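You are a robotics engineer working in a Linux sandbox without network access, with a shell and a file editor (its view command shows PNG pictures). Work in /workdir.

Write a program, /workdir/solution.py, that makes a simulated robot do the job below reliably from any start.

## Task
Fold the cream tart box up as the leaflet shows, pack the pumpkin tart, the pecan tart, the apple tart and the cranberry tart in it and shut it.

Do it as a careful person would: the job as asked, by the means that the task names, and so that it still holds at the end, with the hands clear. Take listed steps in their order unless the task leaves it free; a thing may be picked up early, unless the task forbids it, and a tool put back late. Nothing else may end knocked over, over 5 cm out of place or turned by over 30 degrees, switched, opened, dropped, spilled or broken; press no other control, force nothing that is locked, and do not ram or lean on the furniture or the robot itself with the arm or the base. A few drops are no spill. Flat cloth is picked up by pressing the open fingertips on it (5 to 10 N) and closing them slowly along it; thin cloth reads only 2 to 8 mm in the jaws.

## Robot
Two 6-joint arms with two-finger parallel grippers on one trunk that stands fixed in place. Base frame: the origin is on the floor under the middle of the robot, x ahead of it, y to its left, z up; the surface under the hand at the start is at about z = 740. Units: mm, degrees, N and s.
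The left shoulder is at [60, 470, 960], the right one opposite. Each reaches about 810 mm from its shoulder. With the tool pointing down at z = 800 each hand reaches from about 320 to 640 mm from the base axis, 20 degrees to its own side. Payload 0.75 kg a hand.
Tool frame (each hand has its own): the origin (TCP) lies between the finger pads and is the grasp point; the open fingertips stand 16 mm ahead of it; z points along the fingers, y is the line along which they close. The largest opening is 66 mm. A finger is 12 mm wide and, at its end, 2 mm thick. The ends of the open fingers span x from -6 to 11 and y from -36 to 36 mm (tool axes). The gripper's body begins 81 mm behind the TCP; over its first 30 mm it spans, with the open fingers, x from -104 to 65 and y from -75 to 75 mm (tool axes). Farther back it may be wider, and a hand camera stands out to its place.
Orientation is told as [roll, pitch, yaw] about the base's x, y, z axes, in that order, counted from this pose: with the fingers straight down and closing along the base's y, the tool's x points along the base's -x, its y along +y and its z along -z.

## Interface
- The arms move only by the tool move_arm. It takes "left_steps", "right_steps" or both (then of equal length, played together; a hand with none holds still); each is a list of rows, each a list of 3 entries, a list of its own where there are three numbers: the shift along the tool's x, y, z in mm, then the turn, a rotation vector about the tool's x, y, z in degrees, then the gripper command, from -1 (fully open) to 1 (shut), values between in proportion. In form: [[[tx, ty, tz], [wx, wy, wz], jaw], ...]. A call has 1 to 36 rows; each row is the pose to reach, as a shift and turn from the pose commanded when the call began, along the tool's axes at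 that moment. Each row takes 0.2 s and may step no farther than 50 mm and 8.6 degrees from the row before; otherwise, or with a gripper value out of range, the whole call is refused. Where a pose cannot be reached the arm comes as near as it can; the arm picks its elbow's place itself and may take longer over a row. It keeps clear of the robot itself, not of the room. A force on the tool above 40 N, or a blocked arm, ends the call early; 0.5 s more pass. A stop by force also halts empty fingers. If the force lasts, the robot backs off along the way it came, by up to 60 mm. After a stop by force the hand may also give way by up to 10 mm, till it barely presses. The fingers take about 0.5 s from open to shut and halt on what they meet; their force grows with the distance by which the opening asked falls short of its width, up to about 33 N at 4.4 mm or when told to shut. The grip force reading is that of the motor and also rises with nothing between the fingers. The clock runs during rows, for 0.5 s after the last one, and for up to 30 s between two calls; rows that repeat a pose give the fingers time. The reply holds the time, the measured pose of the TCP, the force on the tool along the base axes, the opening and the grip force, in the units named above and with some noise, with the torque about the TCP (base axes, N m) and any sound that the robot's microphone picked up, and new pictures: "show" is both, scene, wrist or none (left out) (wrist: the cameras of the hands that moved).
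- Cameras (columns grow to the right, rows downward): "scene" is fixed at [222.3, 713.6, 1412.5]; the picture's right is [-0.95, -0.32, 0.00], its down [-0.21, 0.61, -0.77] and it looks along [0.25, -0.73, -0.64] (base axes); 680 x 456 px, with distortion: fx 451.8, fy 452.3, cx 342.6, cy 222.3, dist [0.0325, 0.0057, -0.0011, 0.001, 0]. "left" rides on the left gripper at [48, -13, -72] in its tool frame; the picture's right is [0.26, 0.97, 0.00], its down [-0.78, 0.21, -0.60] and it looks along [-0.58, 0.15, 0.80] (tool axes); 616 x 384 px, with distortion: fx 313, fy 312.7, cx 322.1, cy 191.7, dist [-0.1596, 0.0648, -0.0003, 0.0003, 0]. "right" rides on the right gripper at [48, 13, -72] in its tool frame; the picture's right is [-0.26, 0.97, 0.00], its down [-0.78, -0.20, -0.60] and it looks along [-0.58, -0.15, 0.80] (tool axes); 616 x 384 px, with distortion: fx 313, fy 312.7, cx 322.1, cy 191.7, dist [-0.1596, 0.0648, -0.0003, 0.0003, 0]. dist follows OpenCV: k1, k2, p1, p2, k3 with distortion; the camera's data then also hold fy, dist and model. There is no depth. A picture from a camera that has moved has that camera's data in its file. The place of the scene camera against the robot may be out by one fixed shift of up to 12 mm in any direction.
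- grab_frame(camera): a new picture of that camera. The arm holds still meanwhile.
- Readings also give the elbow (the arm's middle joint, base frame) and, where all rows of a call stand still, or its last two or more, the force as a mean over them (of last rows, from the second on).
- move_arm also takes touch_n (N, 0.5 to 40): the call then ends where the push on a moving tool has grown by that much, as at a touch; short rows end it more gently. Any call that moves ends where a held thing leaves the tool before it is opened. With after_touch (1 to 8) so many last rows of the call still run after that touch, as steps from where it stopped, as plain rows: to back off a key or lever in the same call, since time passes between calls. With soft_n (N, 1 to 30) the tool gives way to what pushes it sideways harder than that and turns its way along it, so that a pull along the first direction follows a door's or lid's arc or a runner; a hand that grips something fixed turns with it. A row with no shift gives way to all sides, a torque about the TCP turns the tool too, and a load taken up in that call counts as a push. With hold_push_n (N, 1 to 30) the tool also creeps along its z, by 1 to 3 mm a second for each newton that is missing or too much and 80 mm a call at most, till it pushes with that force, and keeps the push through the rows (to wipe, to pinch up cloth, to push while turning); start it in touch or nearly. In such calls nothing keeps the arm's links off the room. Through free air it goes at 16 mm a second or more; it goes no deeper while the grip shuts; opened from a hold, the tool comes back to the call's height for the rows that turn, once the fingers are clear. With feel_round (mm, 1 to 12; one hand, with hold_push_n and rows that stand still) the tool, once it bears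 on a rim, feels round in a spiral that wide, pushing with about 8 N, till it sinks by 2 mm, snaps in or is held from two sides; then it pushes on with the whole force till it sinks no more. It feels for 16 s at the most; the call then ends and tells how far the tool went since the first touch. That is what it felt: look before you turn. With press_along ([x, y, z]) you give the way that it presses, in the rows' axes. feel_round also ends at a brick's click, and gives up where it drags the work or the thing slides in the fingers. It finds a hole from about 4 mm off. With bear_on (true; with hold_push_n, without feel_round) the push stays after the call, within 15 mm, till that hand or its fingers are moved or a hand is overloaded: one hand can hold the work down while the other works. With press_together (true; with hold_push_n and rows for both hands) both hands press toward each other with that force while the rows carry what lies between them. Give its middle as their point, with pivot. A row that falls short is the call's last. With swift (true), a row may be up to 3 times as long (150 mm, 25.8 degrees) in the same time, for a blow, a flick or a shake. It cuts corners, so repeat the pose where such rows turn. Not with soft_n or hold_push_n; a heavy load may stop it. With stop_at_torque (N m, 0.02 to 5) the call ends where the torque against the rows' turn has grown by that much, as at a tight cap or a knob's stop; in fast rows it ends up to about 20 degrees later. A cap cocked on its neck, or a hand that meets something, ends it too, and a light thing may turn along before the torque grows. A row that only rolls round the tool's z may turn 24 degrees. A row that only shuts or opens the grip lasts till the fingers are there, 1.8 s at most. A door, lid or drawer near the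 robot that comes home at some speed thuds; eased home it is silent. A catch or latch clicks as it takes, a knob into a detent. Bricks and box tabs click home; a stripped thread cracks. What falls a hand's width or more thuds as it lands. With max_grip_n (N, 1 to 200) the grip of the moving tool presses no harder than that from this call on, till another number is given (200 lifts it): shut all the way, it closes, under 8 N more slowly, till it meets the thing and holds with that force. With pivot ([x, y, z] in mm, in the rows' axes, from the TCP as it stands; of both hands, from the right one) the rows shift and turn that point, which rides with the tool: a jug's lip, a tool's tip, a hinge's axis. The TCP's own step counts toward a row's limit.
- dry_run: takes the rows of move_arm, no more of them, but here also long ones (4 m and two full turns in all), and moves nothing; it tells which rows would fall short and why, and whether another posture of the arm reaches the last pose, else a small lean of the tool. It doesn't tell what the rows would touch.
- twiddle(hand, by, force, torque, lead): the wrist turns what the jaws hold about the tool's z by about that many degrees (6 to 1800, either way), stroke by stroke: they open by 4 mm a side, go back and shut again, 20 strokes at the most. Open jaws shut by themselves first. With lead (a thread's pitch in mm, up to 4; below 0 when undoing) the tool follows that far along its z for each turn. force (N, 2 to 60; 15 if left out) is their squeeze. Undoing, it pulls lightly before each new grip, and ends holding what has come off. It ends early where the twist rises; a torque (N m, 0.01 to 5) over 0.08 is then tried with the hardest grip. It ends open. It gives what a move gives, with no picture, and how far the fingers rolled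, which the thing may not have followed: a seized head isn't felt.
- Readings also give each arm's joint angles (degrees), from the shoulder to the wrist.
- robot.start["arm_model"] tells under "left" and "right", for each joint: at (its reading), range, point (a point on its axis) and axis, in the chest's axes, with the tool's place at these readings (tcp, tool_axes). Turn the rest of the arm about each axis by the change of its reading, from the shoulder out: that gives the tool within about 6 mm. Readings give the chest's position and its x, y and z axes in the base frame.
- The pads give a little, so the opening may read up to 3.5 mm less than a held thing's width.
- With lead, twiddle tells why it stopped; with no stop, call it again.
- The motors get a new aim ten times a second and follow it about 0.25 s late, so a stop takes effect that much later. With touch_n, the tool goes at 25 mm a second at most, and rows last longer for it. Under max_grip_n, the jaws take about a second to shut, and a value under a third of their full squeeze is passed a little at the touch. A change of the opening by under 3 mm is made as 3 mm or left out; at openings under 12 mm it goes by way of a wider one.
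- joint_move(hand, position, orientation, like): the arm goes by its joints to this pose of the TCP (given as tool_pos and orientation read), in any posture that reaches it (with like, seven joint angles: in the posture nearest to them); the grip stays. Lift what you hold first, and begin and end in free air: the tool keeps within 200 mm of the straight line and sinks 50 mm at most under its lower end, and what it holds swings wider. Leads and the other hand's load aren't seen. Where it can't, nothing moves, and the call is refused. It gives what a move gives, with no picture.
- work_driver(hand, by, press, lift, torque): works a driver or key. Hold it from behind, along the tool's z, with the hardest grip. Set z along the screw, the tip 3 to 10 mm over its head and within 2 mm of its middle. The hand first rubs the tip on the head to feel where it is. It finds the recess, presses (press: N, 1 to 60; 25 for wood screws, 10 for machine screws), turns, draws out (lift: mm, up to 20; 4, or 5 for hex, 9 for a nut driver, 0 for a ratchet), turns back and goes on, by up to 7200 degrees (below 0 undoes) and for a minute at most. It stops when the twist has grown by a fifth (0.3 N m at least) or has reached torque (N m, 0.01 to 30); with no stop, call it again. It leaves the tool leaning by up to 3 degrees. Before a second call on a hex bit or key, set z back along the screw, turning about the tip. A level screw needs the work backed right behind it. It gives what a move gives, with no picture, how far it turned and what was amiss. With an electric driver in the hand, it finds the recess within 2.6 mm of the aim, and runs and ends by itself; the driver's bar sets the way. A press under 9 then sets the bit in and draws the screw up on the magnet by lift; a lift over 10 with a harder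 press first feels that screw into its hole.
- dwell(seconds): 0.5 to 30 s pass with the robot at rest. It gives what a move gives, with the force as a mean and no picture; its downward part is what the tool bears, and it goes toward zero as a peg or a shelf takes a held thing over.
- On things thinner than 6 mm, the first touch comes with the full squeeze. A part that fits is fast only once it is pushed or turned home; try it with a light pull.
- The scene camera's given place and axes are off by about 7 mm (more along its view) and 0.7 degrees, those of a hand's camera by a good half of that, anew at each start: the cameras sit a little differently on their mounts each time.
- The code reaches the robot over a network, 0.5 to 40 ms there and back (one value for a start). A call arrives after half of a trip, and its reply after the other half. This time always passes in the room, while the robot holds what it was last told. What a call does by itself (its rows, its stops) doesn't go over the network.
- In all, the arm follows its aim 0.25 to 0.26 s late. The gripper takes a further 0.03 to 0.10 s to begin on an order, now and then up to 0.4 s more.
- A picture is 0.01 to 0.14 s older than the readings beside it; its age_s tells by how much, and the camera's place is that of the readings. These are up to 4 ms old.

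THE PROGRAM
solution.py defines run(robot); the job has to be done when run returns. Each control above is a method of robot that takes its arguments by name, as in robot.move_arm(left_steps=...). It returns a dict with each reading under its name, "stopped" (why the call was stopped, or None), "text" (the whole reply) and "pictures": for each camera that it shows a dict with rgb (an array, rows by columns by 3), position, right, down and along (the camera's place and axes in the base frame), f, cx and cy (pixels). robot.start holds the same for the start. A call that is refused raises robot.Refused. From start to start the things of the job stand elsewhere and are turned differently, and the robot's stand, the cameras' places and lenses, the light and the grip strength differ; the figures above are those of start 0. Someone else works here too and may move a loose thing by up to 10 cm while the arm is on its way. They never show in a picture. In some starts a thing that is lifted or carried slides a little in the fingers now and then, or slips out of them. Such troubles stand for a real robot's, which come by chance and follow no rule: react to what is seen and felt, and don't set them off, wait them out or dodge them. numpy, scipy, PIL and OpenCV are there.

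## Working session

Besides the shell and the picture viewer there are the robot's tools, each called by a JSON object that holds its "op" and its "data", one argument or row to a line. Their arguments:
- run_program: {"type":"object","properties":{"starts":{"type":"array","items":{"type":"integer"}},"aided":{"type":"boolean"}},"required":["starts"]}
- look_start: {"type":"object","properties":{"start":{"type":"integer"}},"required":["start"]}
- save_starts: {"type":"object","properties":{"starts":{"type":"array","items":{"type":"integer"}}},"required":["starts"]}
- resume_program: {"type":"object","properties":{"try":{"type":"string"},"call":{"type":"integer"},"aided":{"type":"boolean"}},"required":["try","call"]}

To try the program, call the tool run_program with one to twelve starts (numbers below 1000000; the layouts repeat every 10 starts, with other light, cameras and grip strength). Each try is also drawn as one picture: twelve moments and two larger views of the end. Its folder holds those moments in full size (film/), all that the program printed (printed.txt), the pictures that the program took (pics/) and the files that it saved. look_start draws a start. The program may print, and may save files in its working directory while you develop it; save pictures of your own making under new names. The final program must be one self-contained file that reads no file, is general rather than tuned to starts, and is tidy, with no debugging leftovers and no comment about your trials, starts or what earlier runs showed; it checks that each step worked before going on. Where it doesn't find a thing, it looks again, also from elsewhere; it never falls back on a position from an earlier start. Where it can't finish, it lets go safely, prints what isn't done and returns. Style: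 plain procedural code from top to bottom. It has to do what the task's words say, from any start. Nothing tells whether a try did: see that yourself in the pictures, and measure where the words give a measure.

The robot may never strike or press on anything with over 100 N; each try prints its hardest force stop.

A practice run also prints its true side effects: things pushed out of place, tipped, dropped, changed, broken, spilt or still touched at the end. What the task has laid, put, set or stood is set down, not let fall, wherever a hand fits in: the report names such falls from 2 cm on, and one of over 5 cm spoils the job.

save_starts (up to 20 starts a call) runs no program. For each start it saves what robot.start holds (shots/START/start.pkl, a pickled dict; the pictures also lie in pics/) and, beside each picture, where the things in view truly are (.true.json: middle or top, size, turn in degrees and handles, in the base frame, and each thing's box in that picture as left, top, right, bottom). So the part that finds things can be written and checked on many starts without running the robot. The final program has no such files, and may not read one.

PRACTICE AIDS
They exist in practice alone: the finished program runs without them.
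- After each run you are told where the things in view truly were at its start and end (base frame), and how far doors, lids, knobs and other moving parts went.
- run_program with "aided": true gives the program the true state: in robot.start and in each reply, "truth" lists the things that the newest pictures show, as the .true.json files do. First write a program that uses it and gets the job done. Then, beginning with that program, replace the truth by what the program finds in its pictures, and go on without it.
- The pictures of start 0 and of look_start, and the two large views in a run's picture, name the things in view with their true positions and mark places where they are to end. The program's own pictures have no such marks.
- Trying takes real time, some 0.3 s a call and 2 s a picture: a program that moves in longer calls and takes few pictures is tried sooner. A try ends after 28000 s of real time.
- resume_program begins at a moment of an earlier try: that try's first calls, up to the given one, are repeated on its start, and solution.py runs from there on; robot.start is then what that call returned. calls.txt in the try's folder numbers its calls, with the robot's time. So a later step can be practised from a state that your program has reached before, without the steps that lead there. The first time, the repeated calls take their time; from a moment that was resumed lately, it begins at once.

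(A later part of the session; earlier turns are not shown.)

```bash
cd /workdir && cat src/f_steps.py
```

```text
# ---------------------------------------------------------------- the folds

LEANS = (0, -12, 12, -24, 24, -36, 36)
FLIPS = (1, -1)


def family(name):
    return tuple(other for other in PANELS if name in lineage(other))


def free_edge(name):
    """How far a panel reaches out from its hinge."""
    panel = PANELS[name]
    return ((panel.outline - panel.hinge) @ panel.outward).max()


def plan_pick(angles, name, _):
    """A panel that lies flat is nipped by its cut edge, with the other finger inside its hinge, and levered up."""
    box = shape(angles, {hinge: 0 for hinge in lineage(name)})
    hinge, choices = hinge_frame(box, name), []
    flat = [other for other, (R, _) in box.places.items() if R[2, 2] > 0.9]
    twists = (50, 44, 38) if name == 'inner wall' else (34,)
    for offset, twist, along, flip in itertools.product((0, -30, 30) if name in SIDES else (0,), twists, LEANS[:5], FLIPS):
        def at(out, width, force=NO_FORCE, offset=offset, along=along, flip=flip):
            R = astride(hinge, out, along, flip)
            inner = hinge[0] + offset * hinge[2] + (free_edge(name) - 30 - width / 2) * hinge[1] + CARD * Z
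            return spot(standing(R, width, -flip, inner), R, width, box, flat, force)
        way = [raised(at(3, OPEN)), at(3, OPEN), at(-twist / 2, 58), at(-twist, 56), raised(at(8 - twist, 62))]
        choices.append(option(abs(offset) / 20 + abs(along) / 3 + (twists[0] - twist) / 3, way, at=at, twist=twist, axis=hinge[2]))
    return task(choices)


def pick(chosen):
    hand, press, tilt = chosen.hand, -26 * Z, 3.2
    get_ready(chosen)

    def lean(out, width, jaws=None, **options):
        p, R, *_ = chosen.at(out, width)
        go(hand, [(p, R, width if jaws is None else jaws, press)], **options)

    p, R, *_ = chosen.at(tilt, OPEN)
    go(hand, [(p + 15 * Z, R, OPEN, NO_FORCE)], step=30)
    go(hand, [(p + 3 * Z, R, OPEN, NO_FORCE)], step=8)
    lean(tilt, OPEN, rest=1)
    while tilt > 0:
        torque = job.reply[hand + '_wrist_torque'] @ frame(job.pose)[0] @ chosen.axis
        if torque < -0.25:
            break
        tilt -= 0.3 + 0.8 * max(torque, 0)
        lean(tilt, OPEN)
    for twist in (13, chosen.twist):
        move(hand, [(None, None, 0)], max_grip_n=10)
        width = opening(hand)
        lean(-twist, width, 0, degrees=3.5, rest=2)
        if twist == 13:
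            lean(-8, width, 0, degrees=3)
            lean(-3, OPEN, degrees=3)
            lean(tilt, OPEN, degrees=3)
    if opening(hand) > width - 14:
        wait(2)
        lean(8 - twist, width, 0, degrees=4)
    move(hand, [(None, None, min(OPEN, width + 8), NO_FORCE)], max_grip_n=200, newtons=13)
    lift_off(hand)


def fold_over(chosen, first, seconds, back, step=8):
    """Come down to the start, push the panel over, hold it there to set the crease, and let it spring back."""
    hand, way = chosen.hand, chosen.way
    get_ready(chosen)
    go(hand, [raised(way[1], 16)], step=30)
    go(hand, way[1:first], step=6, rest=1)
    go(hand, way[first:-1], step=step, rest=2)
    wait(seconds)
    go(hand, slack(way[-3:-3 - back:-1]), step=14, newtons=8)


def plan_side(angles, name, top):
    """The outer finger slides under the side and pushes it up and well over."""
    box, s, start = shape(angles), PANELS[name].outward[0], angles[name]
    hinge, choices = hinge_frame(box, name), []
    stages = [(0, 60), (0, 45), (22, 42), (35, 40), (50, 39), (65, 38)] if start < 40 else [(start - 20, 38), (start - 5, 38)]
    stages += [(angle, 38) for angle in (80, 95, 110, 122, 134, 143, 151) if start < angle < top - 2] + [(top, 38)]
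    for y, out, along, flip in itertools.product((-40, 40), (30, 22), LEANS, FLIPS):
        R, way = astride(hinge, out, along, flip), []
        for angle, reach in stages:
            now, flat = shape(angles, {name: max(angle, start) if start < 40 else angle}), (s * (81.5 + reach), y)
            p = touching(now, name, flat, R, OPEN, flip) if angle else standing(R, OPEN, flip, np.array([*flat, 0.5]))
            push = np.interp(angle, [0, 50, 135, 143, 151, 160], [0, 5, 6.5, 10, 16, 20]) * (angle > start)
            way.append(spot(p, R, OPEN, now, family(name) + ('front wall', 'back wall'), push * now.places[name][0][:, 2]))
        choices.append(option(abs(along) / 6 + (30 - out) / 2, [raised(way[0])] + way + [raised(way[len(way) // 2])]))
    return task(choices, [(s * x, t * y) for x, y in ((10, 45), (-15, 50), (-35, 55)) for t in (1, -1)])


def fold_side(chosen):
    fold_over(chosen, 3, 8, 7)
    lift_off(chosen.hand)


def plan_ear(angles, name, top):
    """The outer finger sweeps the ear round, in front of the floor and on toward the side."""
    panel, box, start = PANELS[name], shape(angles), angles[name]
    s, t, hinge, choices = np.sign(panel.hinge[0]), panel.outward[1], hinge_frame(box, panel.parent), []
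    for lean, tilt, yaw, flip in itertools.product((28, 20, 12, 4, 36), (8, 0, -8, -16), (0, 20), FLIPS):
        R, way = turn(-t * X, lean) @ turn(Z, yaw * s * t) @ astride(hinge, tilt, 0, flip), []
        for angle in (start, *np.linspace(start + 5, top, 9)):
            now = shape(angles, {name: angle, panel.parent: max(angles[panel.parent], 82 * (0 < angle < 110))})
            push, width = np.clip(angle / 35, 0, 2.5) * (angle > start) * now.places[name][0][:, 2], np.interp(angle, [0, 60], [54, 34])
            p = touching(now, name, (s * 103, t * 124), R, width, flip) + 16 * flip * R[:, 1] * (angle == start)
            way.append(spot(p, R, width, now, (name, 'front wall', 'back wall'), push))
        choices.append(option(abs(lean - 28) / 4 + (8 - tilt) / 2 + yaw / 20, [raised(way[0])] + way + [raised(way[5])]))
    return task(choices, [(s * x, t * y) for x, y in ((20, -20), (0, -35), (-25, -40), (-30, 0))])


def fold_ear(chosen):
    fold_over(chosen, 2, 3, 4, step=10)
    lift_off(chosen.hand)


TABS = 2
FRONT_HOLDS = ((0, 15), (0, 35), (-25, 30), (25, 30))


def plan_raise(angles, *_):
    """A finger slides under the inner wall and raises the whole front.

    It lets go, pushes again close above the wall top and draws that narrow strip over, so that it takes its crease.
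    """
    hinge, choices = hinge_frame(shape(angles), 'front wall'), []
    # hinge angles, the fingertip's distance from the inner wall's hinge, push inward and down, opening
    stages = [(None, 62, 0, 0, 30), (None, 44, 0, 0, 30), ((8, 10, 5), 42, 0, -1, 30), ((22, 15, 10), 40, 1, -1, 30),
              ((42, 18, 12), 40, 2, -1, 36), ((62, 18, 14), 40, 3, 0, 44), ((80, 18, 14), 40, 3, 0, 52),
              ((50, 18, 14), 40, 0, 0, 60), ((18, 20, 24), 36, 0, 0, 60), ((18, 20, 24), 13, 0, 0, 60),
              ((43, 15, 18), 13, 1, -1, 60), ((65, 18, 18), 13, 3, 0, 60), ((82, 22, 20), 13, 5, 1, 60), ((91, 30, 22), 13, 8, 4, 60),
              ((91, 46, 24), 13, 8, 10, 60), ((78, 66, 24), 13, 3, 14, 60), ((60, 86, 24), 13, 0, 16, 60), ((43, 104, 24), 13, -1, 16, 60),
              ((27, 122, 24), 13, -1, 16, 60), ((32, 90, 18), 13, 0, 0, 60), ((34, 45, 18), 13, 0, 0, 60)]
    for out, along, flip in itertools.product((30, 22), LEANS[:5], FLIPS):
        R, way = astride(hinge, out, along, flip), []
        for bends, reach, inward, down, width in stages:
            now, flat = shape(angles, zip(FRONT, bends or ())), (0, -138.7 - reach)
            p = touching(now, 'inner wall', flat, R, width, flip) if bends else standing(R, width, flip, np.array([*flat, 0.5]))
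            way.append(spot(p, R, width, now, FRONT + FRONT_EARS, inward * Y - down * Z))
        choices.append(option(abs(along) / 6 + (30 - out) / 2, [raised(way[0])] + way + [raised(way[-1], 130)]))
    return task(choices, FRONT_HOLDS)


def raise_front(chosen):
    hand, way = chosen.hand, chosen.way
    get_ready(chosen)
    go(hand, [raised(way[1], 16)], step=30)
    go(hand, way[1:3], step=6, rest=1)
    go(hand, way[3:-3], step=7, rest=2)
    wait(4)
    go(hand, way[-3:-1], step=8, newtons=8)
    lift_off(hand, 130)


def plan_roll(angles, *_):
    """The outer finger stands the front wall up and backs it; the inner one rolls the inner wall over the ears and down."""
    hinge, choices = hinge_frame(shape(angles), 'front wall'), []
    middle, outward = hinge[:2]
    start, sprung = angles['front wall'], angles['wall top'] + angles['inner wall']
    # the bend above the wall, lean, push inward and down
    stages = [(75, 30, 3, 1), (88, 26, 2, 4), (101, 22, 1, 5), (116, 20, 0, 5), (131, 15, -1, 5), (147, 8, -1, 4), (163, 2, -1, 3)]
    for scale, along, flip in itertools.product((1, 0.8), LEANS, FLIPS):
        way = []
        for wall, out, inward in zip(np.linspace(start, 89, 4), (14, 20, 27, 33), (0, 2.5, 4, 4.5)):
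            R, now = astride(hinge, out * scale, along, flip), shape(angles, {'front wall': wall})
            way.append(spot(touching(now, 'front wall', (0, -122), R, OPEN, flip), R, OPEN, now, FRONT + FRONT_EARS, -inward * outward))
        way.insert(0, spot(way[0][0] + 12 * outward, *way[0][1:3], *way[0][4:]))
        for bent, out, inward, down in (stage for stage in stages if stage[0] > min(sprung - 5, 150)):
            top, flat = min(bent - 18, 95), (0, -174)
            R, now = astride(hinge, out * scale, along, flip), shape(angles, zip(FRONT, (88, top, bent - top)))
            Q, t = now.places['inner wall']
            width = np.clip(((middle - t - Q @ [*flat, -CARD]) @ outward + 3.5) / abs(R[:, 1] @ outward), 12, OPEN)
            way.append(spot(touching(now, 'inner wall', flat, R, width, -flip), R, width, now, FRONT + FRONT_EARS, -inward * outward - down * Z))
        p = way[-1][0]
        rocked = [spot(p + (R - Q) @ fingertip(width, flip), Q, width, now, FRONT + FRONT_EARS) for Q in turn(hinge[2], [-15, 8]) @ R]
        choices.append(option(abs(along) / 6 + (1 - scale) * 30, [raised(way[0], 130)] + way + rocked + [raised(way[-1])]))
    return task(choices, FRONT_HOLDS)


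def lock_front(hand):
    """With the doubled wall in the jaws, rock it about the outer fingertip until the tabs click into the floor."""
    grip(hand, 0, rest=2, max_grip_n=200)
    _, outward, axis, _ = (frame(job.pose)[0] @ v for v in hinge_frame(shape(job.angles), 'front wall'))
    p, R = measured(hand)
    side = np.sign(R[:, 1] @ outward)
    pivot = p + R @ fingertip(opening(hand), side)
    arm[hand].p, arm[hand].R, arm[hand].force = p, R, NO_FORCE
    # each change of the squeeze has the fingers close up anew
    strokes = [(33, 5), (30, 10), (33, 14), (30, 7), (33, 0), (30, -8), (20, 0), (19, 7), (20, 0), (14, 7), (13, 0), (10, 7), (9, 0)]
    for newtons, out in 2 * strokes:
        Q = turn(axis, -out) @ R
        move(hand, [(pivot - Q @ fingertip(opening(hand), side), Q)], degrees=2, rest=1, max_grip_n=newtons)
        if job.clicks >= TABS:
            break
    move(hand, [(pivot - R @ fingertip(opening(hand), side), R)], degrees=2, max_grip_n=200)
    grip(hand, 35, rest=2)


def roll_front(chosen):
    hand, way = chosen.hand, chosen.way
    get_ready(chosen)
    go(hand, way[1:2], step=15)
    go(hand, way[2:6], step=6, degrees=3)
    for point in way[6:-3]:
        go(hand, [point], step=6, degrees=3)
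    lock_front(hand)
    lift_off(hand, back=40)


LID_HOLDS = ((0, 10), (0, -20), (-25, -20), (25, -20))


def plan_lift(angles, *_):
    """A finger slides under the flap and swings the lid up until the back wall stands."""
    hinge, start, choices = hinge_frame(shape(angles), 'back wall'), [angles[name] for name in LID], []
    stages = [(None, 56, 1), (None, 33, 1), ((4, 0, 0), 26, 1), ((12, 1, 0), 22, 1), ((25, 4, 0), 20, 1), ((40, 7, 0), 20, 1),
              ((55, 12, 0), 22, 1), ((70, 18, 0), 24, 0.9), ((82, 26, 0), 24, 0.8), ((90, 34, 0), 24, 0.8)]
    for out, along, flip in itertools.product((45, 38), LEANS, FLIPS):
        way = []
        for bends, reach, scale in stages:
            R, now, flat = astride(hinge, out * scale, along, flip), shape(angles, zip(LID, np.maximum(bends or 0, start))), (0, 286 + reach)
            p = touching(now, 'lid flap', flat, R, 40, flip) if bends else standing(R, 40, flip, np.array([*flat, 0.5]))
            way.append(spot(p, R, 40, now, LID + WINGS))
        p, R, *rest = way[5]
        choices.append(option(abs(along) / 6 + (45 - out) / 2, [raised(way[0])] + way + [(p - 45 * R[:, 2], R, *rest)]))
    return task(choices, LID_HOLDS)


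def lift_lid(chosen):
    fold_over(chosen, 3, 3, 4, step=14)
    go(chosen.hand, chosen.way[-1:])


def clamp_way(angles, name, stages, flat, pointing, flip, gape, touches):
    """The way of a hand that takes a panel by its faces and carries it through the stages."""
    way = []
    for back, width, changes in [(55, gape, stages[0]), (0, gape, stages[0])] + [(0, 0, s) for s in stages[1:]] + [(50, 25, stages[4])]:
        now = shape(angles, changes)
        Q, t = now.places[name]
        R = Q @ tool_axes(pointing, flip * Z)
        way.append(spot(t + Q @ [*flat, 0] - R @ [2.5, 0, 16 + back], R, width, now, touches))
    return way


def plan_wing(angles, name, top):
    s, choices = PANELS[name].outward[0], []
    stages = [{name: angle} for angle in np.linspace(angles[name], top, 9)]
    for stage in stages[4:]:
        stage['lid flap'] = -60     # the hand brushes the flap aside
    for (k, slant), flip in itertools.product(enumerate((34, 40, 28, 20)), FLIPS):
        way = clamp_way(angles, name, stages, (s * 110.7, 254), turn(Z, -s * slant) @ -Y, flip, 30, (name, 'lid', 'lid flap'))
        choices.append(option(3 * k, way))
    return task(choices, LID_HOLDS)


def plan_flap(angles, name, top):
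    start, choices = np.array([angles[hinge] for hinge in LID]), []
    for slant, flip, wall in itertools.product((0, 15, -15, 30, -30, 45, -45), FLIPS, (40, 25, 10)):
        stages = [dict(zip(LID, bends)) for bends in np.linspace(start, (wall, 10, top), 9)]
        way = clamp_way(angles, name, stages, (0, 306), turn(Z, slant) @ -Y, flip, 50, (name,))
        choices.append(option(abs(slant) / 5 + (40 - wall) / 5, way))
    return task(choices, LID_HOLDS)


def clamp_fold(chosen):
    hand, way = chosen.hand, chosen.way
    get_ready(chosen)
    go(hand, way[:2], step=14)
    grip(hand, 0, rest=1)
    if opening(hand) < 0.8:
        grip(hand, way[0][2])
        go(hand, way[:1], step=14)
        raise Trouble('the fingers missed the card')
    go(hand, way[2:-1], step=12, rest=1)
    wait(3)
    go(hand, way[-3:4:-1], step=14)
    grip(hand, 25)
    go(hand, way[-1:])
```

```bash
cd /workdir && cat src/g_pack.py src/h_shut.py
```

```text
# ---------------------------------------------------------------- the tarts

# Colours over that of the table, as logarithms: green, red less green, green less blue.
FILLINGS = {'pumpkin': (0.35, 0.28, 0.56), 'pecan': (-0.08, 0.19, 0.15), 'apple': (0.87, -0.16, 0.35), 'cranberry': (-0.55, 0.65, -0.22)}
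CRUST = np.array([0.55, -0.02, 0.3])
HUE = np.array([[0, 1, 0], [1, -1, 0], [0, 1, -1.0]]).T
HUE_SPREAD = np.array([0.45, 0.07, 0.13])
RING = turn(Z, np.arange(0, 360, 10))[:, :, 0]
HALF_TART, FILLING_TOP = 10.0, 18.5
SLOTS = np.array([(x, y, 2 * CARD + HALF_TART) for y in (32, -29) for x in (31, -31)])
TART_LEANS = (0, 10, -10, 20, -20, 28, -28, 35, -35, 42, -42)


def like_colour(c, colour):
    spread = HUE_SPREAD + 0.25 * np.maximum(np.abs(colour) - 0.2, 0) * [0, 1, 1]
    return np.exp(-(((c @ HUE - colour) / spread) ** 2).sum(-1) / 2)


def like_filling(c, kind):
    """The fillings are glossy, so some white light may be added to their colours."""
    light = (WOOD * np.exp(FILLINGS[kind] @ np.linalg.inv(HUE)) / 255) ** 2.2
    return np.max([like_colour(c, np.log(255 * (light + sheen) ** (1 / 2.2) / WOOD) @ HUE) for sheen in (0, 0.015, 0.04)], 0)


def in_frame(pose, points):
    Q, t = frame(pose)
    return (points - t) @ Q


def support(place):
    """Height over the table of what lies under this place."""
    if (np.abs(in_frame(job.pose, at_height(place, 0))[:2]) < 80).all():
        return 2 * CARD
    return BOARD_TOP * (np.abs(in_frame(job.board, at_height(place, 0))[:2]) < [90, 105]).all()


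def centre_tart(views, kind, place):
    """The middle of a tart near this place, by the round edge of its filling, and how well its colours fit."""
    height, walls = support(place), box_blocks()
    across = (CRUST - FILLINGS[kind]) / HUE_SPREAD ** 2
    across /= across @ (CRUST - FILLINGS[kind])

    def rings(view, places, radii):
        points = at_height(places, height + FILLING_TOP)[..., None, None, :] + np.array(radii)[:, None, None] * RING
        return pick_pixels(colours(view), project(view, camera_pose(view, state()), points))

    def shown(view):
        return in_sight(view, camera_pose(view, state()), at_height(place, height + FILLING_TOP) + 24 * RING, walls)

    for spacing in (2, 0.7, 0.25):
        places, score = place + lattice(np.arange(-5, 6), np.arange(-5, 6))[:, :2] * spacing, np.zeros(121)
        for view in views:
            crust = np.clip((rings(view, places, (17, 18.5, 21.5, 23)) @ HUE - FILLINGS[kind]) @ across, 0, 1)
            score += ([-1, -1, 1, 1] @ crust) @ shown(view)
        place = places[score.argmax()]
    seen = np.array([shown(view) for view in views])
    fits = np.array([[like_filling(rings(view, place, (9, 12, 15)), kind).mean(0),
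                      like_colour(rings(view, place, (22, 23.5)), CRUST).max(0)] for view in views])
    fit = (fits * seen[:, None]).sum((0, 2)).min() / max(seen.sum(), 1)
    return at_height(place, height + HALF_TART), fit * (seen.any(0).mean() > 0.6)


def find_tart(views, kind):
    disc = lattice(np.arange(-33, 34, 3), np.arange(-33, 34, 3))
    radius, found = np.hypot(*disc[:, :2].T), []
    weights = 3.0 * ((radius > 6) & (radius < 18)) - ((radius > 24) & (radius < 33))
    for height in (FILLING_TOP + BOARD_TOP, FILLING_TOP + CARD):
        for pose, _ in search(views, lambda c: (2 * like_filling(c, kind) - 0.8) * not_robot(c), disc + height * Z, weights, [0]):
            found.append(centre_tart(views, kind, pose[:2]))
    return max(found, key=lambda f: f[1])


def view_from_above(hand, target, distances, turned):
    """A photo as steeply down on the target as the arm manages, from the side given by turned where there is a choice."""
    qs = viewpoints(hand, target, distances)
    if not len(qs):
        raise Trouble(f'the {hand} arm finds no place to look from')
    p, R = forward(hand, qs)
    sight = unit(p + R @ job.first_views[hand].place - target)
    return photo_from(hand, qs[(sight @ unit(Z + 0.3 * turn(Z, turned) @ X) - np.abs(qs - joints(hand)).max(1) / 1500).argmax()])


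def nearest_hand(point):
    return min(HANDS, key=lambda hand: np.linalg.norm(point - SHOULDER[hand]))


def look_for_tarts(kinds):
    """Find the board and these tarts, looking first where each was last seen and then farther around."""
    views = []
    for kind in kinds:
        board = at_height(job.board[:2], 22)
        last = job.tarts.get(kind, board)
        looks = [(last, 260), (board, 340), (on_table(0 * Z), 300), (last, 400)]
        middle, fit = find_tart(views, kind) if views else (None, 0)
        while fit < 0.4:
            if not looks:
                raise Trouble(f'the {kind} tart is not to be seen')
            target, far = looks.pop(0)
            for _ in range(2):
                views.append(view_from_above(nearest_hand(target), target, (far, far + 40), 180 + 100 * len(views)))
            board, fit = search_board(views, job.board)
            if fit > 0.35:
                job.board = board
            middle, fit = find_tart(views, kind)
        job.tarts[kind] = middle
    furnish()


def tart_blocks(middles):
    return [block(turn(Z, a), middle, (-24, -11, -HALF_TART), (24, 11, HALF_TART)) for middle in middles for a in (0, 45, 90, 135)]


def is_packed(kind):
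    return (np.abs(in_frame(job.pose, job.tarts[kind])[:2] - [0, 1.5]) < [45, 40]).all()


def furnish():
    """Bring the list of things that the arms keep clear of up to date."""
    loose = [middle for middle in job.tarts.values() if support(middle[:2]) == 0]
    job.room = job.fixed + [board_block(job.board)] + [block(np.eye(3), middle, (-27, -27, -10), (27, 27, 14)) for middle in loose]
    job.packed = [block(np.eye(3), job.tarts[kind], (-27, -27, -10), (27, 27, 12)) for kind in job.tarts if is_packed(kind)]


def grasp_choices(box, middle, leans, width):
    """Ways to bring the fingers down on both sides of a tart."""
    choices = []
    for lean, heading in itertools.product(leans, range(0, 360, 10)):
        R = turn(Z, heading) @ turn(Y, -lean) @ DOWN
        way = [spot(middle + (1 + up) * Z - R @ [2.5, 0, 11], R, width, box) for up in (75, 27, 0)]
        choices.append(option(abs(lean) / 7, way, lean=lean, heading=heading))
    return choices


def takes(kind, box):
    """The ways in which a hand can take this tart, in the box's frame, best first and with their scores."""
    middles = {name: in_frame(job.pose, middle) for name, middle in job.tarts.items()}
    choices = grasp_choices(box, middles.pop(kind), TART_LEANS, OPEN)
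    choices = [c for c in choices if clearance(c, tart_blocks(middles.values())) > 0]
    found = []
    for hand in HANDS if choices else ():
        room, posture = reach_room(hand, choices, job.pose[None], job.fixed)
        found += [(min(2 * r, c.clear) - c.cost, hand, c, k) for c, r, k in zip(choices, room[0], posture[0]) if r > 0]
    if not found:
        raise Trouble(f'no hand reaches the {kind} tart')
    return sorted(found, key=lambda f: -f[0])


def allot_slots():
    """The tarts that are farthest away need the most lean, so they get the slots that are farthest from the arm."""
    shoulder = SHOULDER[nearest_hand(at_height(job.board[:2], 0))]
    job.slots = dict(zip(sorted(FILLINGS, key=lambda kind: -np.linalg.norm(job.tarts[kind] - shoulder)), SLOTS))


def plan_put(angles, kind, _):
    _, hand, take, _ = takes(kind, SimpleNamespace(blocks={}))[0]
    earlier = [job.slots[name] for name in itertools.takewhile(kind.__ne__, FILLINGS)]
    return task(grasp_choices(shape(angles), job.slots[kind], {take.lean, -take.lean}, 58), hands=(hand,), things=tart_blocks(earlier))


def carry_way(hand, take, put, posture, others):
    """The way from the tart's place to its slot, no higher than need be, or None if the arm cannot follow it."""
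    (p0, R0, _, _, box, _), p1 = take.way[-1], put.way[-1][0]
    blocks, way = [*box.blocks.values(), *tart_blocks(others)], []
    turned, count = (put.heading - take.heading + 180) % 360 - 180, int(np.linalg.norm(p1 - p0) / 20) + 3
    for t in np.linspace(0, 1, count):
        p, R = (p0 + t * (p1 - p0)) * [1, 1, 0], turn(Z, t * turned) @ R0
        points = np.vstack([HAND_POINTS @ R.T, finger_points(50)[::2] @ R.T, R @ [2.5, 0, 11] + 30 * RING - (HALF_TART + 1) * Z])
        height = next((z for z in range(44, 200, 4) if distance(points + p + z * Z, blocks).min() > 9), 200)
        way.append([p + height * Z, R, 0, NO_FORCE])
    heights = np.pad([p[2] for p, *_ in way], 1, 'edge')
    for k, point in enumerate(way):
        point[0][2] = heights[k:k + 3].max()
    q, room = inverse(hand, *(np.array(part) for part in list(zip(*placed(way + [put.way[-1]])))[:2]))
    return way if room[posture].min() > 2 and np.abs(np.diff(q[posture], axis=0)).max() < 30 else None


def plan_carry(kind):
    """How to take a tart and where and how to put it: the hand keeps its lean, so that the tart stays level."""
    others = [in_frame(job.pose, middle) for name, middle in job.tarts.items() if name != kind]
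    free = [slot for slot in SLOTS if all(np.linalg.norm((slot - other)[:2]) > 53 for other in others)]
    options, pairs = takes(kind, shape(job.angles)), []
    for slot in free:
        for hand in {hand for _, hand, *_ in options}:
            leans = {take.lean for _, by, take, _ in options if by == hand}
            puts = [c for c in grasp_choices(shape(job.angles), slot, leans, 58) if clearance(c, tart_blocks(others)) > 0]
            rooms = reach_room(hand, puts, job.pose[None], job.room)[0][0] if puts else []
            pairs += [(min(room, put.clear) + score - 20 * (slot != job.slots[kind]).any() - abs((put.heading - take.heading + 180) % 360 - 180) / 25, hand, take, put, posture)
                      for put, room in zip(puts, rooms) if room > 0 for score, by, take, posture in options if by == hand and take.lean == put.lean]
    for _, hand, take, put, posture in sorted(pairs, key=lambda pair: -pair[0])[:40]:
        way = carry_way(hand, take, put, posture, others)
        if way:
            return SimpleNamespace(hand=hand, posture=posture, take=take.way, way=way, put=put.way)
    raise Trouble(f'no way into the box for the {kind} tart')


def pack(kind):
    """Carry one tart from where it stands to a free slot."""
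    plan = plan_carry(kind)
    hand = plan.hand
    park(OTHER[hand])
    hover(hand, plan.take, plan.posture)
    go(hand, plan.take[:2], step=20)
    middle, fit = find_tart([still_photo(hand)], kind)
    correction = (in_frame(job.pose, middle) - in_frame(job.pose, job.tarts[kind])) / 2
    if fit < 0.12 or np.linalg.norm(correction) > 3.5:
        raise Trouble(f'the {kind} tart is not where it was')
    go(hand, [(p + correction, *rest) for p, *rest in plan.take[1:]], step=8, rest=1)
    grip(hand, 0, rest=1, max_grip_n=4)
    try:
        held = opening(hand)
        if not 38 < held < 58:
            raise Trouble(f'the fingers missed the {kind} tart')
        for way, step in ((plan.way[:1], 12), (plan.way[1:], 25), ([(plan.put[-1][0] + 8 * Z, plan.put[-1][1], 0, NO_FORCE)], 10)):
            go(hand, way, step=step)
            if opening(hand) < held - 8:
                job.tarts[kind] = arm[hand].p
                raise Trouble(f'the {kind} tart slipped out of the fingers')
        shift(hand, -8.5 * Z, step=4, rest=1)
        job.tarts[kind] = at_height((arm[hand].p + arm[hand].R @ [2.5, 0, 11])[:2], SLOTS[0, 2])
    finally:
        grip(hand, 58, rest=2, max_grip_n=200)
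    go(hand, plan.put[-2::-1], step=12)


# ---------------------------------------------------------------- shutting the lid

def on_outside(box, name, y, off=0.0):
    R, t = box.places[name]
    return t + R @ [0, y, -CARD - off]


def over_corner(box, hinge, low, high, along, flip, touches, force=NO_FORCE):
    """A waypoint with one fingertip on each of two points."""
    R = astride(hinge, np.degrees(np.arctan2((high - low)[2], (low - high) @ hinge[1])), along, flip)
    return spot((low + high) / 2 - R @ fingertip(0, 0), R, min(np.linalg.norm(high - low), OPEN), box, touches, force)


def shut_from_behind(angles, along, flip):
    """The shut fingers swing the lid up and let it back; now they can get at the back wall and stand it up.

    Only then do the wings pass the ears, so one finger stays on the wall while the other one tips the lid over.
    """
    hinge, start, way = hinge_frame(shape(angles), 'back wall'), np.array([angles['back wall'], angles['lid']]), []
    R = astride(hinge, 66, along, flip)
    # hinge angles, the fingertips' distance from the lid's hinge, push
    stages = ((start - [4, 2], 185, 0), (start - [4, 2], 130, 0), (start + [12, 5], 130, 0), ((60, 28), 130, 0), ((80, 30), 130, 1),
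              ((62, 26), 130, 0), ((50, 24), 125, 0), ((50, 24), 12, 0), ((66, 24), 6, 2), ((82, 24), -7, 3), ((90, 24), -9, 4))
    for bends, reach, push in stages:
        now = shape(angles, zip(LID, bends))
        p = touching(now, 'lid' if reach > 0 else 'back wall', (0, 134 + min(reach, 130)), R, 0, 0)
        way.append(spot(p + max(0, reach - 130) * now.places['lid'][0][:, 1], R, 0, now, LID, -push * Y))
    for lid, forward, down in ((33, 4, 0), (45, 4, 2), (55, 3, 3), (62, 2, 3), (68, 1, 3)):
        now = shape(angles, zip(LID, (90, lid)))
        wall, top = on_outside(now, 'back wall', 117), on_outside(now, 'lid', 182)
        way.append(over_corner(now, hinge, wall, top, along, flip, LID, -forward * Y - down * Z))
    p, R, width, *_ = way[-1]
    return way + [spot(p - 45 * R[:, 2], R, width, now, LID)]


def shut_from_the_front(angles, along, flip, lean):
    """The fingers back the front wall; then they take the lid's corner, tuck the flap in and press the lid down."""
    def box(lid, flap):
        return shape(angles, zip(LID, (88, lid, flap)))

    hinge, flap, touches = hinge_frame(shape(angles), 'front wall'), min(angles['lid flap'], 88), FRONT + LID
    R = astride(hinge, 45, along, flip)
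    wall = touching(box(62, flap), 'front wall', (0, -119.5), R, 0, 0)
    way = [spot(wall + by, R, 0, box(62, flap), FRONT) for by in ([0, -30, 60], -15 * Y, 0, -35 * Y, [0, -35, 70])]
    # the lid's and the flap's angles, the outer finger's place on the flap, and the fingers' gaps to flap and lid
    for lid, bend, reach, off, above in ((60, flap, 32, 10, 12), (70, flap, 32, 10, 0), (70, flap, 32, 0, 0), (71, 90, 32, 0, 0),
                                         (72, 103, 32, 0, 0), (77, 100, 28, 0, 0), (81, 95, 20, 0, 0)):
        now = box(lid, bend)
        front, top = on_outside(now, 'lid flap', 286 + reach, off), on_outside(now, 'lid', 262, above)
        way.append(over_corner(now, hinge, front, top, along, flip, touches))
    R = astride(hinge, lean, along, flip)
    for lid in (81, 87, 94):
        way.append(spot(touching(box(lid, 90), 'lid', (0, 262), R, 52, -flip), R, 52, box(lid, 90), touches))
    return way + [raised(way[-1], 120)]


def plan_shut(angles, *_):
    front = [option(abs(along) / 6 + (lean - 15) / 5, shut_from_the_front(angles, along, flip, lean))
             for along, flip, lean in itertools.product(LEANS, FLIPS, (15, 28))]
    rear = [option(abs(along) / 6, shut_from_behind(angles, along, flip)) for along, flip in itertools.product(LEANS, FLIPS)]
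    plan = task(front, rear, together=((slice(0, 3), slice(0, -1, 2)), (slice(2, None), slice(-2, None))))
    plan.boxes = [shape(angles), plan.boxes[-1]]
    return plan


def shut(chosen):
    front, rear, near, far = chosen.way, chosen.help, chosen.hand, OTHER[chosen.hand]
    hover(far, rear, chosen.help_posture)
    job.holder = far
    hover(near, front, chosen.posture)
    glance(near)
    for hand in HANDS:
        grip(hand, 0)
    go(near, front[:2], step=20)
    go(near, front[2:3], step=6)
    go(far, rear[:2], step=20)
    go(far, rear[2:5], step=14)
    wait(2)
    go(far, rear[5:8], step=14)
    for k in range(8, len(rear) - 1):
        go(far, [rear[k]], step=6, degrees=3)
        if np.linalg.norm(measured(far)[0] - arm[far].p) > 9:
            go(far, slack(rear[k - 1:5:-1] + rear[2::-1]), step=10)
            raise Trouble('the lid jams')
    go(near, front[3:4], step=6)
    go(near, front[4:6], step=15)
    for point in front[6:-1]:
        go(near, [point], step=5, degrees=3)
    move(near, [(None, None, None, -10 * Z)], rest=2)
    wait(3)
    go(far, rear[-1:], step=12)
    move(near, [(None, None, None, NO_FORCE)])
    shift(near, 20 * Z, step=4)
    lift_off(near, 120)
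```

```bash
cd /workdir && cat src/i_place.py src/j_steps.py src/z_run.py tail_dev.py
```

```text
# ---------------------------------------------------------------- sliding the box to where the hands reach

PLACES = lattice(np.arange(300, 521, 20), np.arange(-100, 221, 25), np.arange(-30, 71, 12))


def suits(plan, poses):
    """How well each of these places of the box suits a step."""
    score = 2 * standing_room(plan.boxes, poses, job.room) - 20
    live = score > -18
    if live.any():
        score[live] = np.minimum(score[live], np.max([s[0].max((1, 2)) for s in rate(plan, poses[live], 3).values()], 0))
    return np.where(live, score, -99)


def standing_walls():
    return [name for name in SIDES + ('front wall',) * bool(job.locked) if 65 < job.angles[name] < 110]


def best_places(steps):
    """Places for the box, best first, that suit as many of the coming steps as can be done without moving it again."""
    places = PLACES if standing_walls() else lattice(np.arange(300, 521, 10), np.arange(-100, 221, 15), job.pose[2:])
    worst, total = np.zeros((2, len(places)))
    for k, step in enumerate(steps):
        loss = (step.scores() if places is PLACES else suits(step.nominal(), places)) - step.scores().max()
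        if k and np.minimum(worst, loss).max() < -4 and not step.follows:
            break
        worst, total = np.minimum(worst, loss), total + loss
    way = np.abs(places - job.pose) @ [1 / 100, 1 / 100, 1 / 20]
    return places[np.argsort(-(worst + total / 4 - way))[:12]]


def drag_path(goal):
    """Places that the box can slide through to the goal without touching anything, or None."""
    boxes = [shape(job.angles)]
    need = min(8, standing_room(boxes, job.pose[None], job.room)[0] - 0.5)
    detours = lattice((0, -40, 40, -80), (0, -40, 40, 80), (0, -15, 15))
    for detour in detours[np.argsort(np.abs(detours).sum(1))]:
        middle = (job.pose + goal) / 2 + detour
        path = np.vstack([np.linspace(job.pose, middle, 9)[:-1], np.linspace(middle, goal, 9)])
        if standing_room(boxes, path, job.room).min() >= need:
            return path
    return None


def follow(choices, path):
    """The hand and the choice with which it goes farthest along the path, and the places that it gets through."""
    choices, found = task(choices).work, []
    for hand in HANDS:
        room, posture = reach_room(hand, choices, path, job.room)
        room = np.minimum.accumulate(np.where(posture == posture[0], np.minimum(room, [c.clear for c in choices]), -1))
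        found += [((r > 3).sum(), r[r > 3].min(initial=ENOUGH) - c.cost, hand, c.way, k) for c, r, k in zip(choices, room.T, posture[0])]
    count, _, hand, way, posture = max(found, key=lambda f: f[:2])
    if count < 3:
        raise Trouble('no hand can move the box')
    get_ready(SimpleNamespace(hand=hand, way=way, posture=posture, help=None))
    return hand, way, np.vstack([job.pose, path[1:count]])


def drag(path):
    """Press the fingertips on the floor of the flat blank and slide it along the path."""
    box, choices = shape(job.angles), []
    for heading, lean in itertools.product(range(0, 360, 20), (0, 15, -15, 30, -30)):
        R = turn(Z, heading) @ turn(Y, lean) @ DOWN
        down = spot(standing(R, OPEN, 0, 2 * CARD * Z), R, OPEN, box)
        choices.append(option(abs(lean) / 6, [raised(down), down]))
    hand, way, path = follow(choices, path)
    p, R, *_ = way[-1]
    go(hand, [(p + 15 * Z, R, OPEN, NO_FORCE)], step=30)
    go(hand, [(p + 2 * Z, R, OPEN, NO_FORCE), (p, R, OPEN, -22 * Z)], step=8, rest=1, newtons=7)
    pulls = 6 * unit(np.diff(path, axis=0) * [1, 1, 0] + 1e-6) - 22 * Z
    move(hand, [(*placed(way[-1:], pose)[0][:3], pull) for pose, pull in zip(path[1:], pulls)], step=10, gliding=True)
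    job.pose = path[-1]
    lift_off(hand)


def carry(path):
    """Take a standing wall by its faces and draw the box along the path."""
    box, choices = shape(job.angles), []
    for name, offset, slant, flip in itertools.product(standing_walls(), (0, -35, 35), LEANS, FLIPS):
        panel, (Q, t) = PANELS[name], box.places[name]
        R, tip = Q @ tool_axes(turn(Z, slant) @ -panel.outward, flip * Z), panel.hinge + 32 * panel.outward + offset * panel.axis
        down = spot(t + Q @ tip - R @ fingertip(0, 0) + 3 * Y * (name == 'front wall'), R, 26, box, family(name))
        choices.append(option(abs(slant) / 6 + abs(offset) / 20, [raised(down), down]))
    hand, way, path = follow(choices, path)
    go(hand, way[-1:], step=14)
    grip(hand, 0, rest=1, max_grip_n=200)
    if not 1 < opening(hand) < 14:
        raise Trouble('the fingers missed the wall')
    lifted = [(way[-1][0] + 2 * Z, way[-1][1], 0, NO_FORCE)]
    move(hand, [placed(lifted, pose)[0] for pose in path], step=12, degrees=3)
    job.pose = path[-1]
    shift(hand, -2 * Z, rest=1)
    grip(hand, 26, rest=1)
    lift_off(hand)


def expect(step, angles):
    """Lay a step out for a box that comes to it with these angles; both results are worked out when first asked for."""
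    step.before = dict(angles)
    step.nominal = functools.cache(lambda: step.plan(step.before, step.name, step.top))
    step.scores = functools.cache(lambda: suits(step.nominal(), PLACES))


def make_room(steps):
    """Slide the box elsewhere if the first of these steps, with those that must follow it there, cannot well be done where it is."""
    group = steps[:1] + list(itertools.takewhile(lambda step: step.follows, steps[1:]))
    for tolerance in (6, 9, 12):
        for step in group:
            expect(step, job.angles)
        if all(suits(step.nominal(), job.pose[None])[0] > step.scores().max() - tolerance for step in group):
            return
        path = next((path for path in map(drag_path, best_places(steps)) if path is not None), None)
        if path is None or np.abs(path[-1] - path[0]).max() < 4:
            return
        (carry if standing_walls() else drag)(path)
        look(wide=True)


# ---------------------------------------------------------------- the leaflet's steps

def edge_height(name):
    R, t = folded(job.angles)[name]
    return (t + R @ (PANELS[name].hinge + free_edge(name) * PANELS[name].outward))[2] - CARD


def add_step(steps, words, name, plan, act, done, after, top=None, follows=False):
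    """after gives, for each hinge that the step may change, its lowest, its usual and its highest angle."""
    before = {**steps[-1].before, **{hinge: a[1] for hinge, a in steps[-1].after.items()}} if steps else job.angles
    step = SimpleNamespace(words=words, name=name, plan=plan, act=act, done=done, after=after, top=top, follows=follows)
    expect(step, before)
    steps.append(step)


def list_steps():
    steps = []

    def lifting(name, after):
        add_step(steps, f'lift the {name}', name, plan_pick, pick, lambda: edge_height(name) > 5, after)

    def folding(name, plan, act, least, after, top=None):
        add_step(steps, f'fold the {name}', name, plan, act, lambda: job.angles[name] >= least, after, top)

    for side in SIDES:
        lifting(side, {side: (0, 18, 45)})
        folding(side, plan_side, fold_side, 85, {**dict.fromkeys(family(side), (-55, -38, 10)), side: (0, 93, 120)}, 163)
    for ear in FRONT_EARS + BACK_EARS:
        folding(ear, plan_ear, fold_ear, 82, {ear: (-55, 88, 120), PANELS[ear].parent: (60, 83, 105)}, 153)
    lifting('inner wall', {'front wall': (0, 0, 18), 'wall top': (0, 8, 20), 'inner wall': (0, 4, 40)})
    add_step(steps, 'fold the front wall', 'front wall', plan_raise, raise_front,
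             lambda: job.angles['front wall'] > 22 and job.angles['wall top'] + job.angles['inner wall'] > 66,
             {'front wall': (0, 42, 80), 'wall top': (0, 68, 90), 'inner wall': (0, 18, 130)})
    add_step(steps, 'roll the inner wall in and lock it', 'inner wall', plan_roll, roll_front,
             lambda: bool(job.locked),
             {'front wall': (20, 90, 96), 'wall top': (0, 86, 90), 'inner wall': (20, 93, 185),
              **dict.fromkeys(SIDES, (75, 90, 96)), **dict.fromkeys(FRONT_EARS, (80, 90, 100))})
    lifting('lid flap', {'lid flap': (0, 19, 45)})
    lid = {'back wall': (0, 42, 66), 'lid': (-6, 14, 36), 'lid flap': (-30, 15, 36)}
    folding('back wall', plan_lift, lift_lid, 20, lid)
    for wing in WINGS:
        folding(wing, plan_wing, clamp_fold, 84, {**lid, 'lid flap': (-40, 0, 30), wing: (0, 89, 120)}, 168)
    folding('lid flap', plan_flap, clamp_fold, 58, {**lid, 'back wall': (0, 17, 60), 'lid flap': (-30, 72, 100)}, 138)
    for k, kind in enumerate(FILLINGS):
        add_step(steps, f'pack the {kind} tart', kind, plan_put, pack, functools.partial(is_packed, kind), {}, follows=k > 0)
    add_step(steps, 'shut the lid', 'lid', plan_shut, shut, lambda: job.angles['back wall'] + job.angles['lid'] > 174,
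             {'back wall': (10, 88, 93), 'lid': (10, 92, 98), 'lid flap': (60, 86, 100)}, follows=True)
    return steps


def retreat():
    """Open the fingers and take both hands up and away."""
    for hand in sorted(HANDS, key=lambda hand: hand == job.holder):
        try:
            move(hand, [(None, None, None, NO_FORCE)], newtons=13)
            if arm[hand].width < 25 and opening(hand) > 0.8:
                grip(hand, min(opening(hand) + 15, OPEN), rest=1, max_grip_n=200)
            shift(hand, 6 * Z)
            if air(hand, joints(hand), other=False) < 25:
                lift_off(hand, 120, back=25)
        except (Trouble, job.robot.Refused) as trouble:
            print(f'Backing off: {trouble}.')
    job.holder = None


def check(step, finished):
    """Look at what a step has done."""
    ranges = {hinge: (low, high) for hinge, (low, _, high) in step.after.items()}
    before, usual = dict(job.angles), {**job.angles, **{hinge: a[1] for hinge, a in step.after.items()}}
    try:
        job.angles = usual if finished else before
        look(ranges, wide=not finished)
    except Trouble:
        job.angles = before if finished else usual
        look(ranges, wide=True)
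    if step.act is pack:
        look_for_tarts([step.name] if finished else list(FILLINGS))
    if step.act is roll_front and job.clicks >= TABS and job.angles['front wall'] > 83:
        job.locked = tuple(step.after)
        job.angles.update({hinge: usual[hinge] for hinge in job.locked})


def carry_out(steps):
    """Do the first of these steps, and again if the pictures show that it has not held."""
    step, job.doubted = steps[0], np.zeros(3)
    for _ in range(5):
        if step.done():
            return
        finished = False
        try:
            if not step.follows:
                make_room(steps)
            step.act(step.name if step.act is pack else choose(step.plan(job.angles, step.name, step.top)))
            let_go()
            finished = True
        except (Trouble, job.robot.Refused) as trouble:
            print(f'Trying to {step.words}: {trouble}.')
            retreat()
        check(step, finished)
        if step.top and finished and job.angles[step.name] > 50:
            step.top = min(step.top + 1.2 * (step.after[step.name][1] - job.angles[step.name]), 170)
    if not step.done():
        raise Trouble(f'could not {step.words}')


# ---------------------------------------------------------------- the job

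def begin(robot):
    vars(job).update(robot=robot, reply=robot.start, clicks=0, looks=0, holder=None, locked=(),
                     pose=None, angles=dict.fromkeys(PANELS, 0.0), room=[PLATFORM], fixed=[PLATFORM], edge=(X, 0),
                     packed=[], tarts={}, cache={})
    for hand in HANDS:
        arm[hand] = SimpleNamespace(offset=np.zeros(6), shift=np.zeros(3), mount=np.zeros(6), width=OPEN)
        take_up(hand)
    job.first_views = {camera: make_view(camera, picture) for camera, picture in robot.start['pictures'].items()}


def run(robot):
    begin(robot)
    steps = list_steps()
    try:
        survey([job.first_views['scene']])
        look_for_tarts(list(FILLINGS))
        allot_slots()
        while steps:
            carry_out(steps)
            steps.pop(0)
    except (Trouble, robot.Refused) as trouble:
        print(f'Giving up: {trouble}. Not done: ' + '; '.join(step.words for step in steps) + '.')
        retreat()
    else:
        print('The box is folded, packed and shut.')
    for hand in HANDS:
        try:
            park(hand)
        except (Trouble, robot.Refused) as trouble:
            print(f'The {hand} arm stays where it is: {trouble}.')

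import sys, time, glob; sys.path.insert(0,'/workdir')
import dev
TRIES=3
STOP=None
OVERRIDE=True
TRACE=()
AB=lambda n:''.join(w[0] for w in n.split()).upper()
def true_state():
    T=job.robot.things; b=T.get('cream tart box')
    if not b: return None,{}
    p=np.array([*b['centre'][:2],b['yaw']],float); g0,g1=job.gauge
    p=np.r_[(turn(Z,g1[2]-g0[2])@((p-g0)*[1,1,0]))[:2]+g1[:2],p[2]+g1[2]-g0[2]]
    return p,{n:T['cream tart box '+n]['now'] for n in HINGES if 'cream tart box '+n in T}
def compare(label):
    if not hasattr(job,'gauge'): return
    p,A=true_state()
    if p is None: print('  ',label,job.pose,' '.join(f'{AB(n)} {job.angles[n]:.0f}' for n in HINGES if abs(job.angles[n])>1.5)); return
    bad=[n for n in A if abs(A[n]-job.angles[n])>(4 if n not in ('wall top','inner wall') else 12)]
    print('  ',label,job.pose,'err',job.pose-p,' '.join(f"{AB(n)} {job.angles[n]:.0f}/{A.get(n,np.nan):.0f}"+'!'*(n in bad) for n in HINGES if n in bad or abs(job.angles[n]-job.shown.get(n,0))>2.5),'n',job.robot.n)
    job.shown=dict(job.angles)
    return p,A,bad
_look=look
def look(ranges=None,wide=False):
    tag=job.robot.tag; job.robot.tag='look'; job.asked=(ranges,wide); job.robot.mark('look'); failed=False
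    try: views=_look(ranges,wide)
    except Trouble as e:
        job.fails=getattr(job,'fails',0)+1
        if not OVERRIDE or not job.robot.things or (job.fails==1 and sys._getframe(1).f_code.co_name=='check'): print('   look failed'); job.robot.tag=tag; raise
        print('   LOOK FAILED',e); views=[]; failed=True
    job.fails=0; r=compare(f'look {len(views)}'); job.robot.tag=tag
    if OVERRIDE and r:
        p,A,bad=r
        if failed or np.abs(job.pose-p).max()>7: print('   OVERRIDE pose'); job.pose=p
        for n in bad:
            if failed or abs(A[n]-job.angles[n])>10: print('   OVERRIDE',n); job.angles[n]=A[n]
    return views
_drag=drag
def drag(path): print('   drag',path[0],path[-1],'n',job.robot.n); _drag(path)
_carry=carry
def carry(path): print('   carry',path[0],path[-1],'n',job.robot.n); _carry(path)
_choose=choose
def choose(plan):
    c=_choose(plan); print('   hand',c.hand,'cost %.1f clear %.0f'%(c.cost,c.clear),'posture',c.posture,'n',job.robot.n); return c
_tarts=look_for_tarts
def look_for_tarts(kinds):
    tag=job.robot.tag; job.robot.tag='tarts'; job.asked=kinds; job.robot.mark('tarts')
    try: _tarts(kinds)
    finally:
        job.robot.tag=tag; T=job.robot.things
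        print('   tarts',*[f"{k} {in_frame(job.pose,job.tarts[k])[:2]}"+(f" err {job.tarts[k]-T[k+' tart']['centre']}" if k+' tart' in T else '') for k in kinds if k in job.tarts],'n',job.robot.n)
_wait=wait
def wait(seconds):
    _wait(seconds)
    if seconds>=2 and job.robot.things: peek()
def peek(label='hold'):
    tag=job.robot.tag; job.robot.tag='peek'; job.robot.grab_frame(camera='scene'); job.robot.tag=tag; p,A=true_state()
    if p is not None: print('     ',label,p-job.pose,' '.join(f'{AB(n)} {A[n]:.0f}' for n in A if abs(A[n]-job.angles[n])>4),'n',job.robot.n)
_go=go
def go(hand,way,**o):
    if job.robot.tag not in TRACE or (hand==job.holder and job.robot.tag!='s20'): return _go(hand,way,**o)
    for pt in way:
        _go(hand,[pt],**o); tag=job.robot.tag; job.robot.tag='peek'; job.robot.grab_frame(camera='scene')
        if tag=='s20': job.robot.grab_frame(camera=OTHER[hand])
        job.robot.tag=tag; p,A=true_state()
        Q,t=frame(p if p is not None else job.pose); P,R=measured(hand); w=opening(hand)
        tips=sorted([((P+R@fingertip(w,s)-t)@Q)[1:] for s in (1,-1)],key=lambda v:v[0]); want=sorted([(pt[0]+pt[1]@fingertip(pt[2],s))[1:] for s in (1,-1)],key=lambda v:v[0])
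        print('     ',hand[0],'tips',*[np.round(v).astype(int) for v in tips],'want',*[np.round(v).astype(int) for v in want],'F',*[np.round(job.reply[h+'_force']@Q)[1:].astype(int) for h in (hand,OTHER[hand])],
              'box',np.round((p-job.pose)@Q) if p is not None else '',' '.join(f'{AB(n)} {A[n]:.0f}' for n in (LID+WINGS+BACK_EARS if tag=='s20' else FRONT+SIDES+FRONT_EARS) if n in A),job.robot.n)
_check=check
def check(step,finished):
    if step.act is shut and TRACE: job.tries=9
    _check(step,finished); job.tries=getattr(job,'tries',0)+1
    if job.tries>=TRIES and not step.done(): raise Trouble('too many tries')
_lock=lock_front
def lock_front(hand):
    if job.robot.things: peek('rolled')
    c=job.clicks; r=_lock(hand); print('      clicks',job.clicks-c,'n',job.robot.n); return r
def trial(robot):
    if robot.start['time_s']>1:
        d,first=dev.find_mark(robot.start); job.angles=dict.fromkeys(PANELS,0.); steps=list_steps()[int(d['tag'][4:]):]
        dev.restore(globals(),first); dev.restore(globals(),d); job.robot,job.reply=robot,robot.start
        robot.things={**d['things'],**robot.things}; robot.n=d['n']; robot.mark('surveyed')
    else:
        begin(robot); steps=list_steps(); survey([job.first_views['scene']]); job.shown={}
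        b=robot.things.get('cream tart box'); job.gauge=(np.array([*b['centre'][:2],b['yaw']],float) if b else job.pose.copy(),job.pose.copy())
        look_for_tarts(list(FILLINGS)); allot_slots(); robot.mark('surveyed')
    try:
        while steps:
            k=21-len(steps)
            if (STOP is not None and k>=STOP) or job.reply['time_s']>2500: return
            job.tries=0; robot.tag=f's{k}'; robot.mark(f'step{k}'); print(k,steps[0].words,'n',robot.n,'t %.0f'%job.reply['time_s'])
            carry_out(steps); steps.pop(0)
    except (Trouble,robot.Refused) as e: print('GIVING UP',e); retreat()
    else: print('DONE clicks',job.clicks)
    for h in HANDS: park(h)
run=dev.guarded(trial,globals())
```

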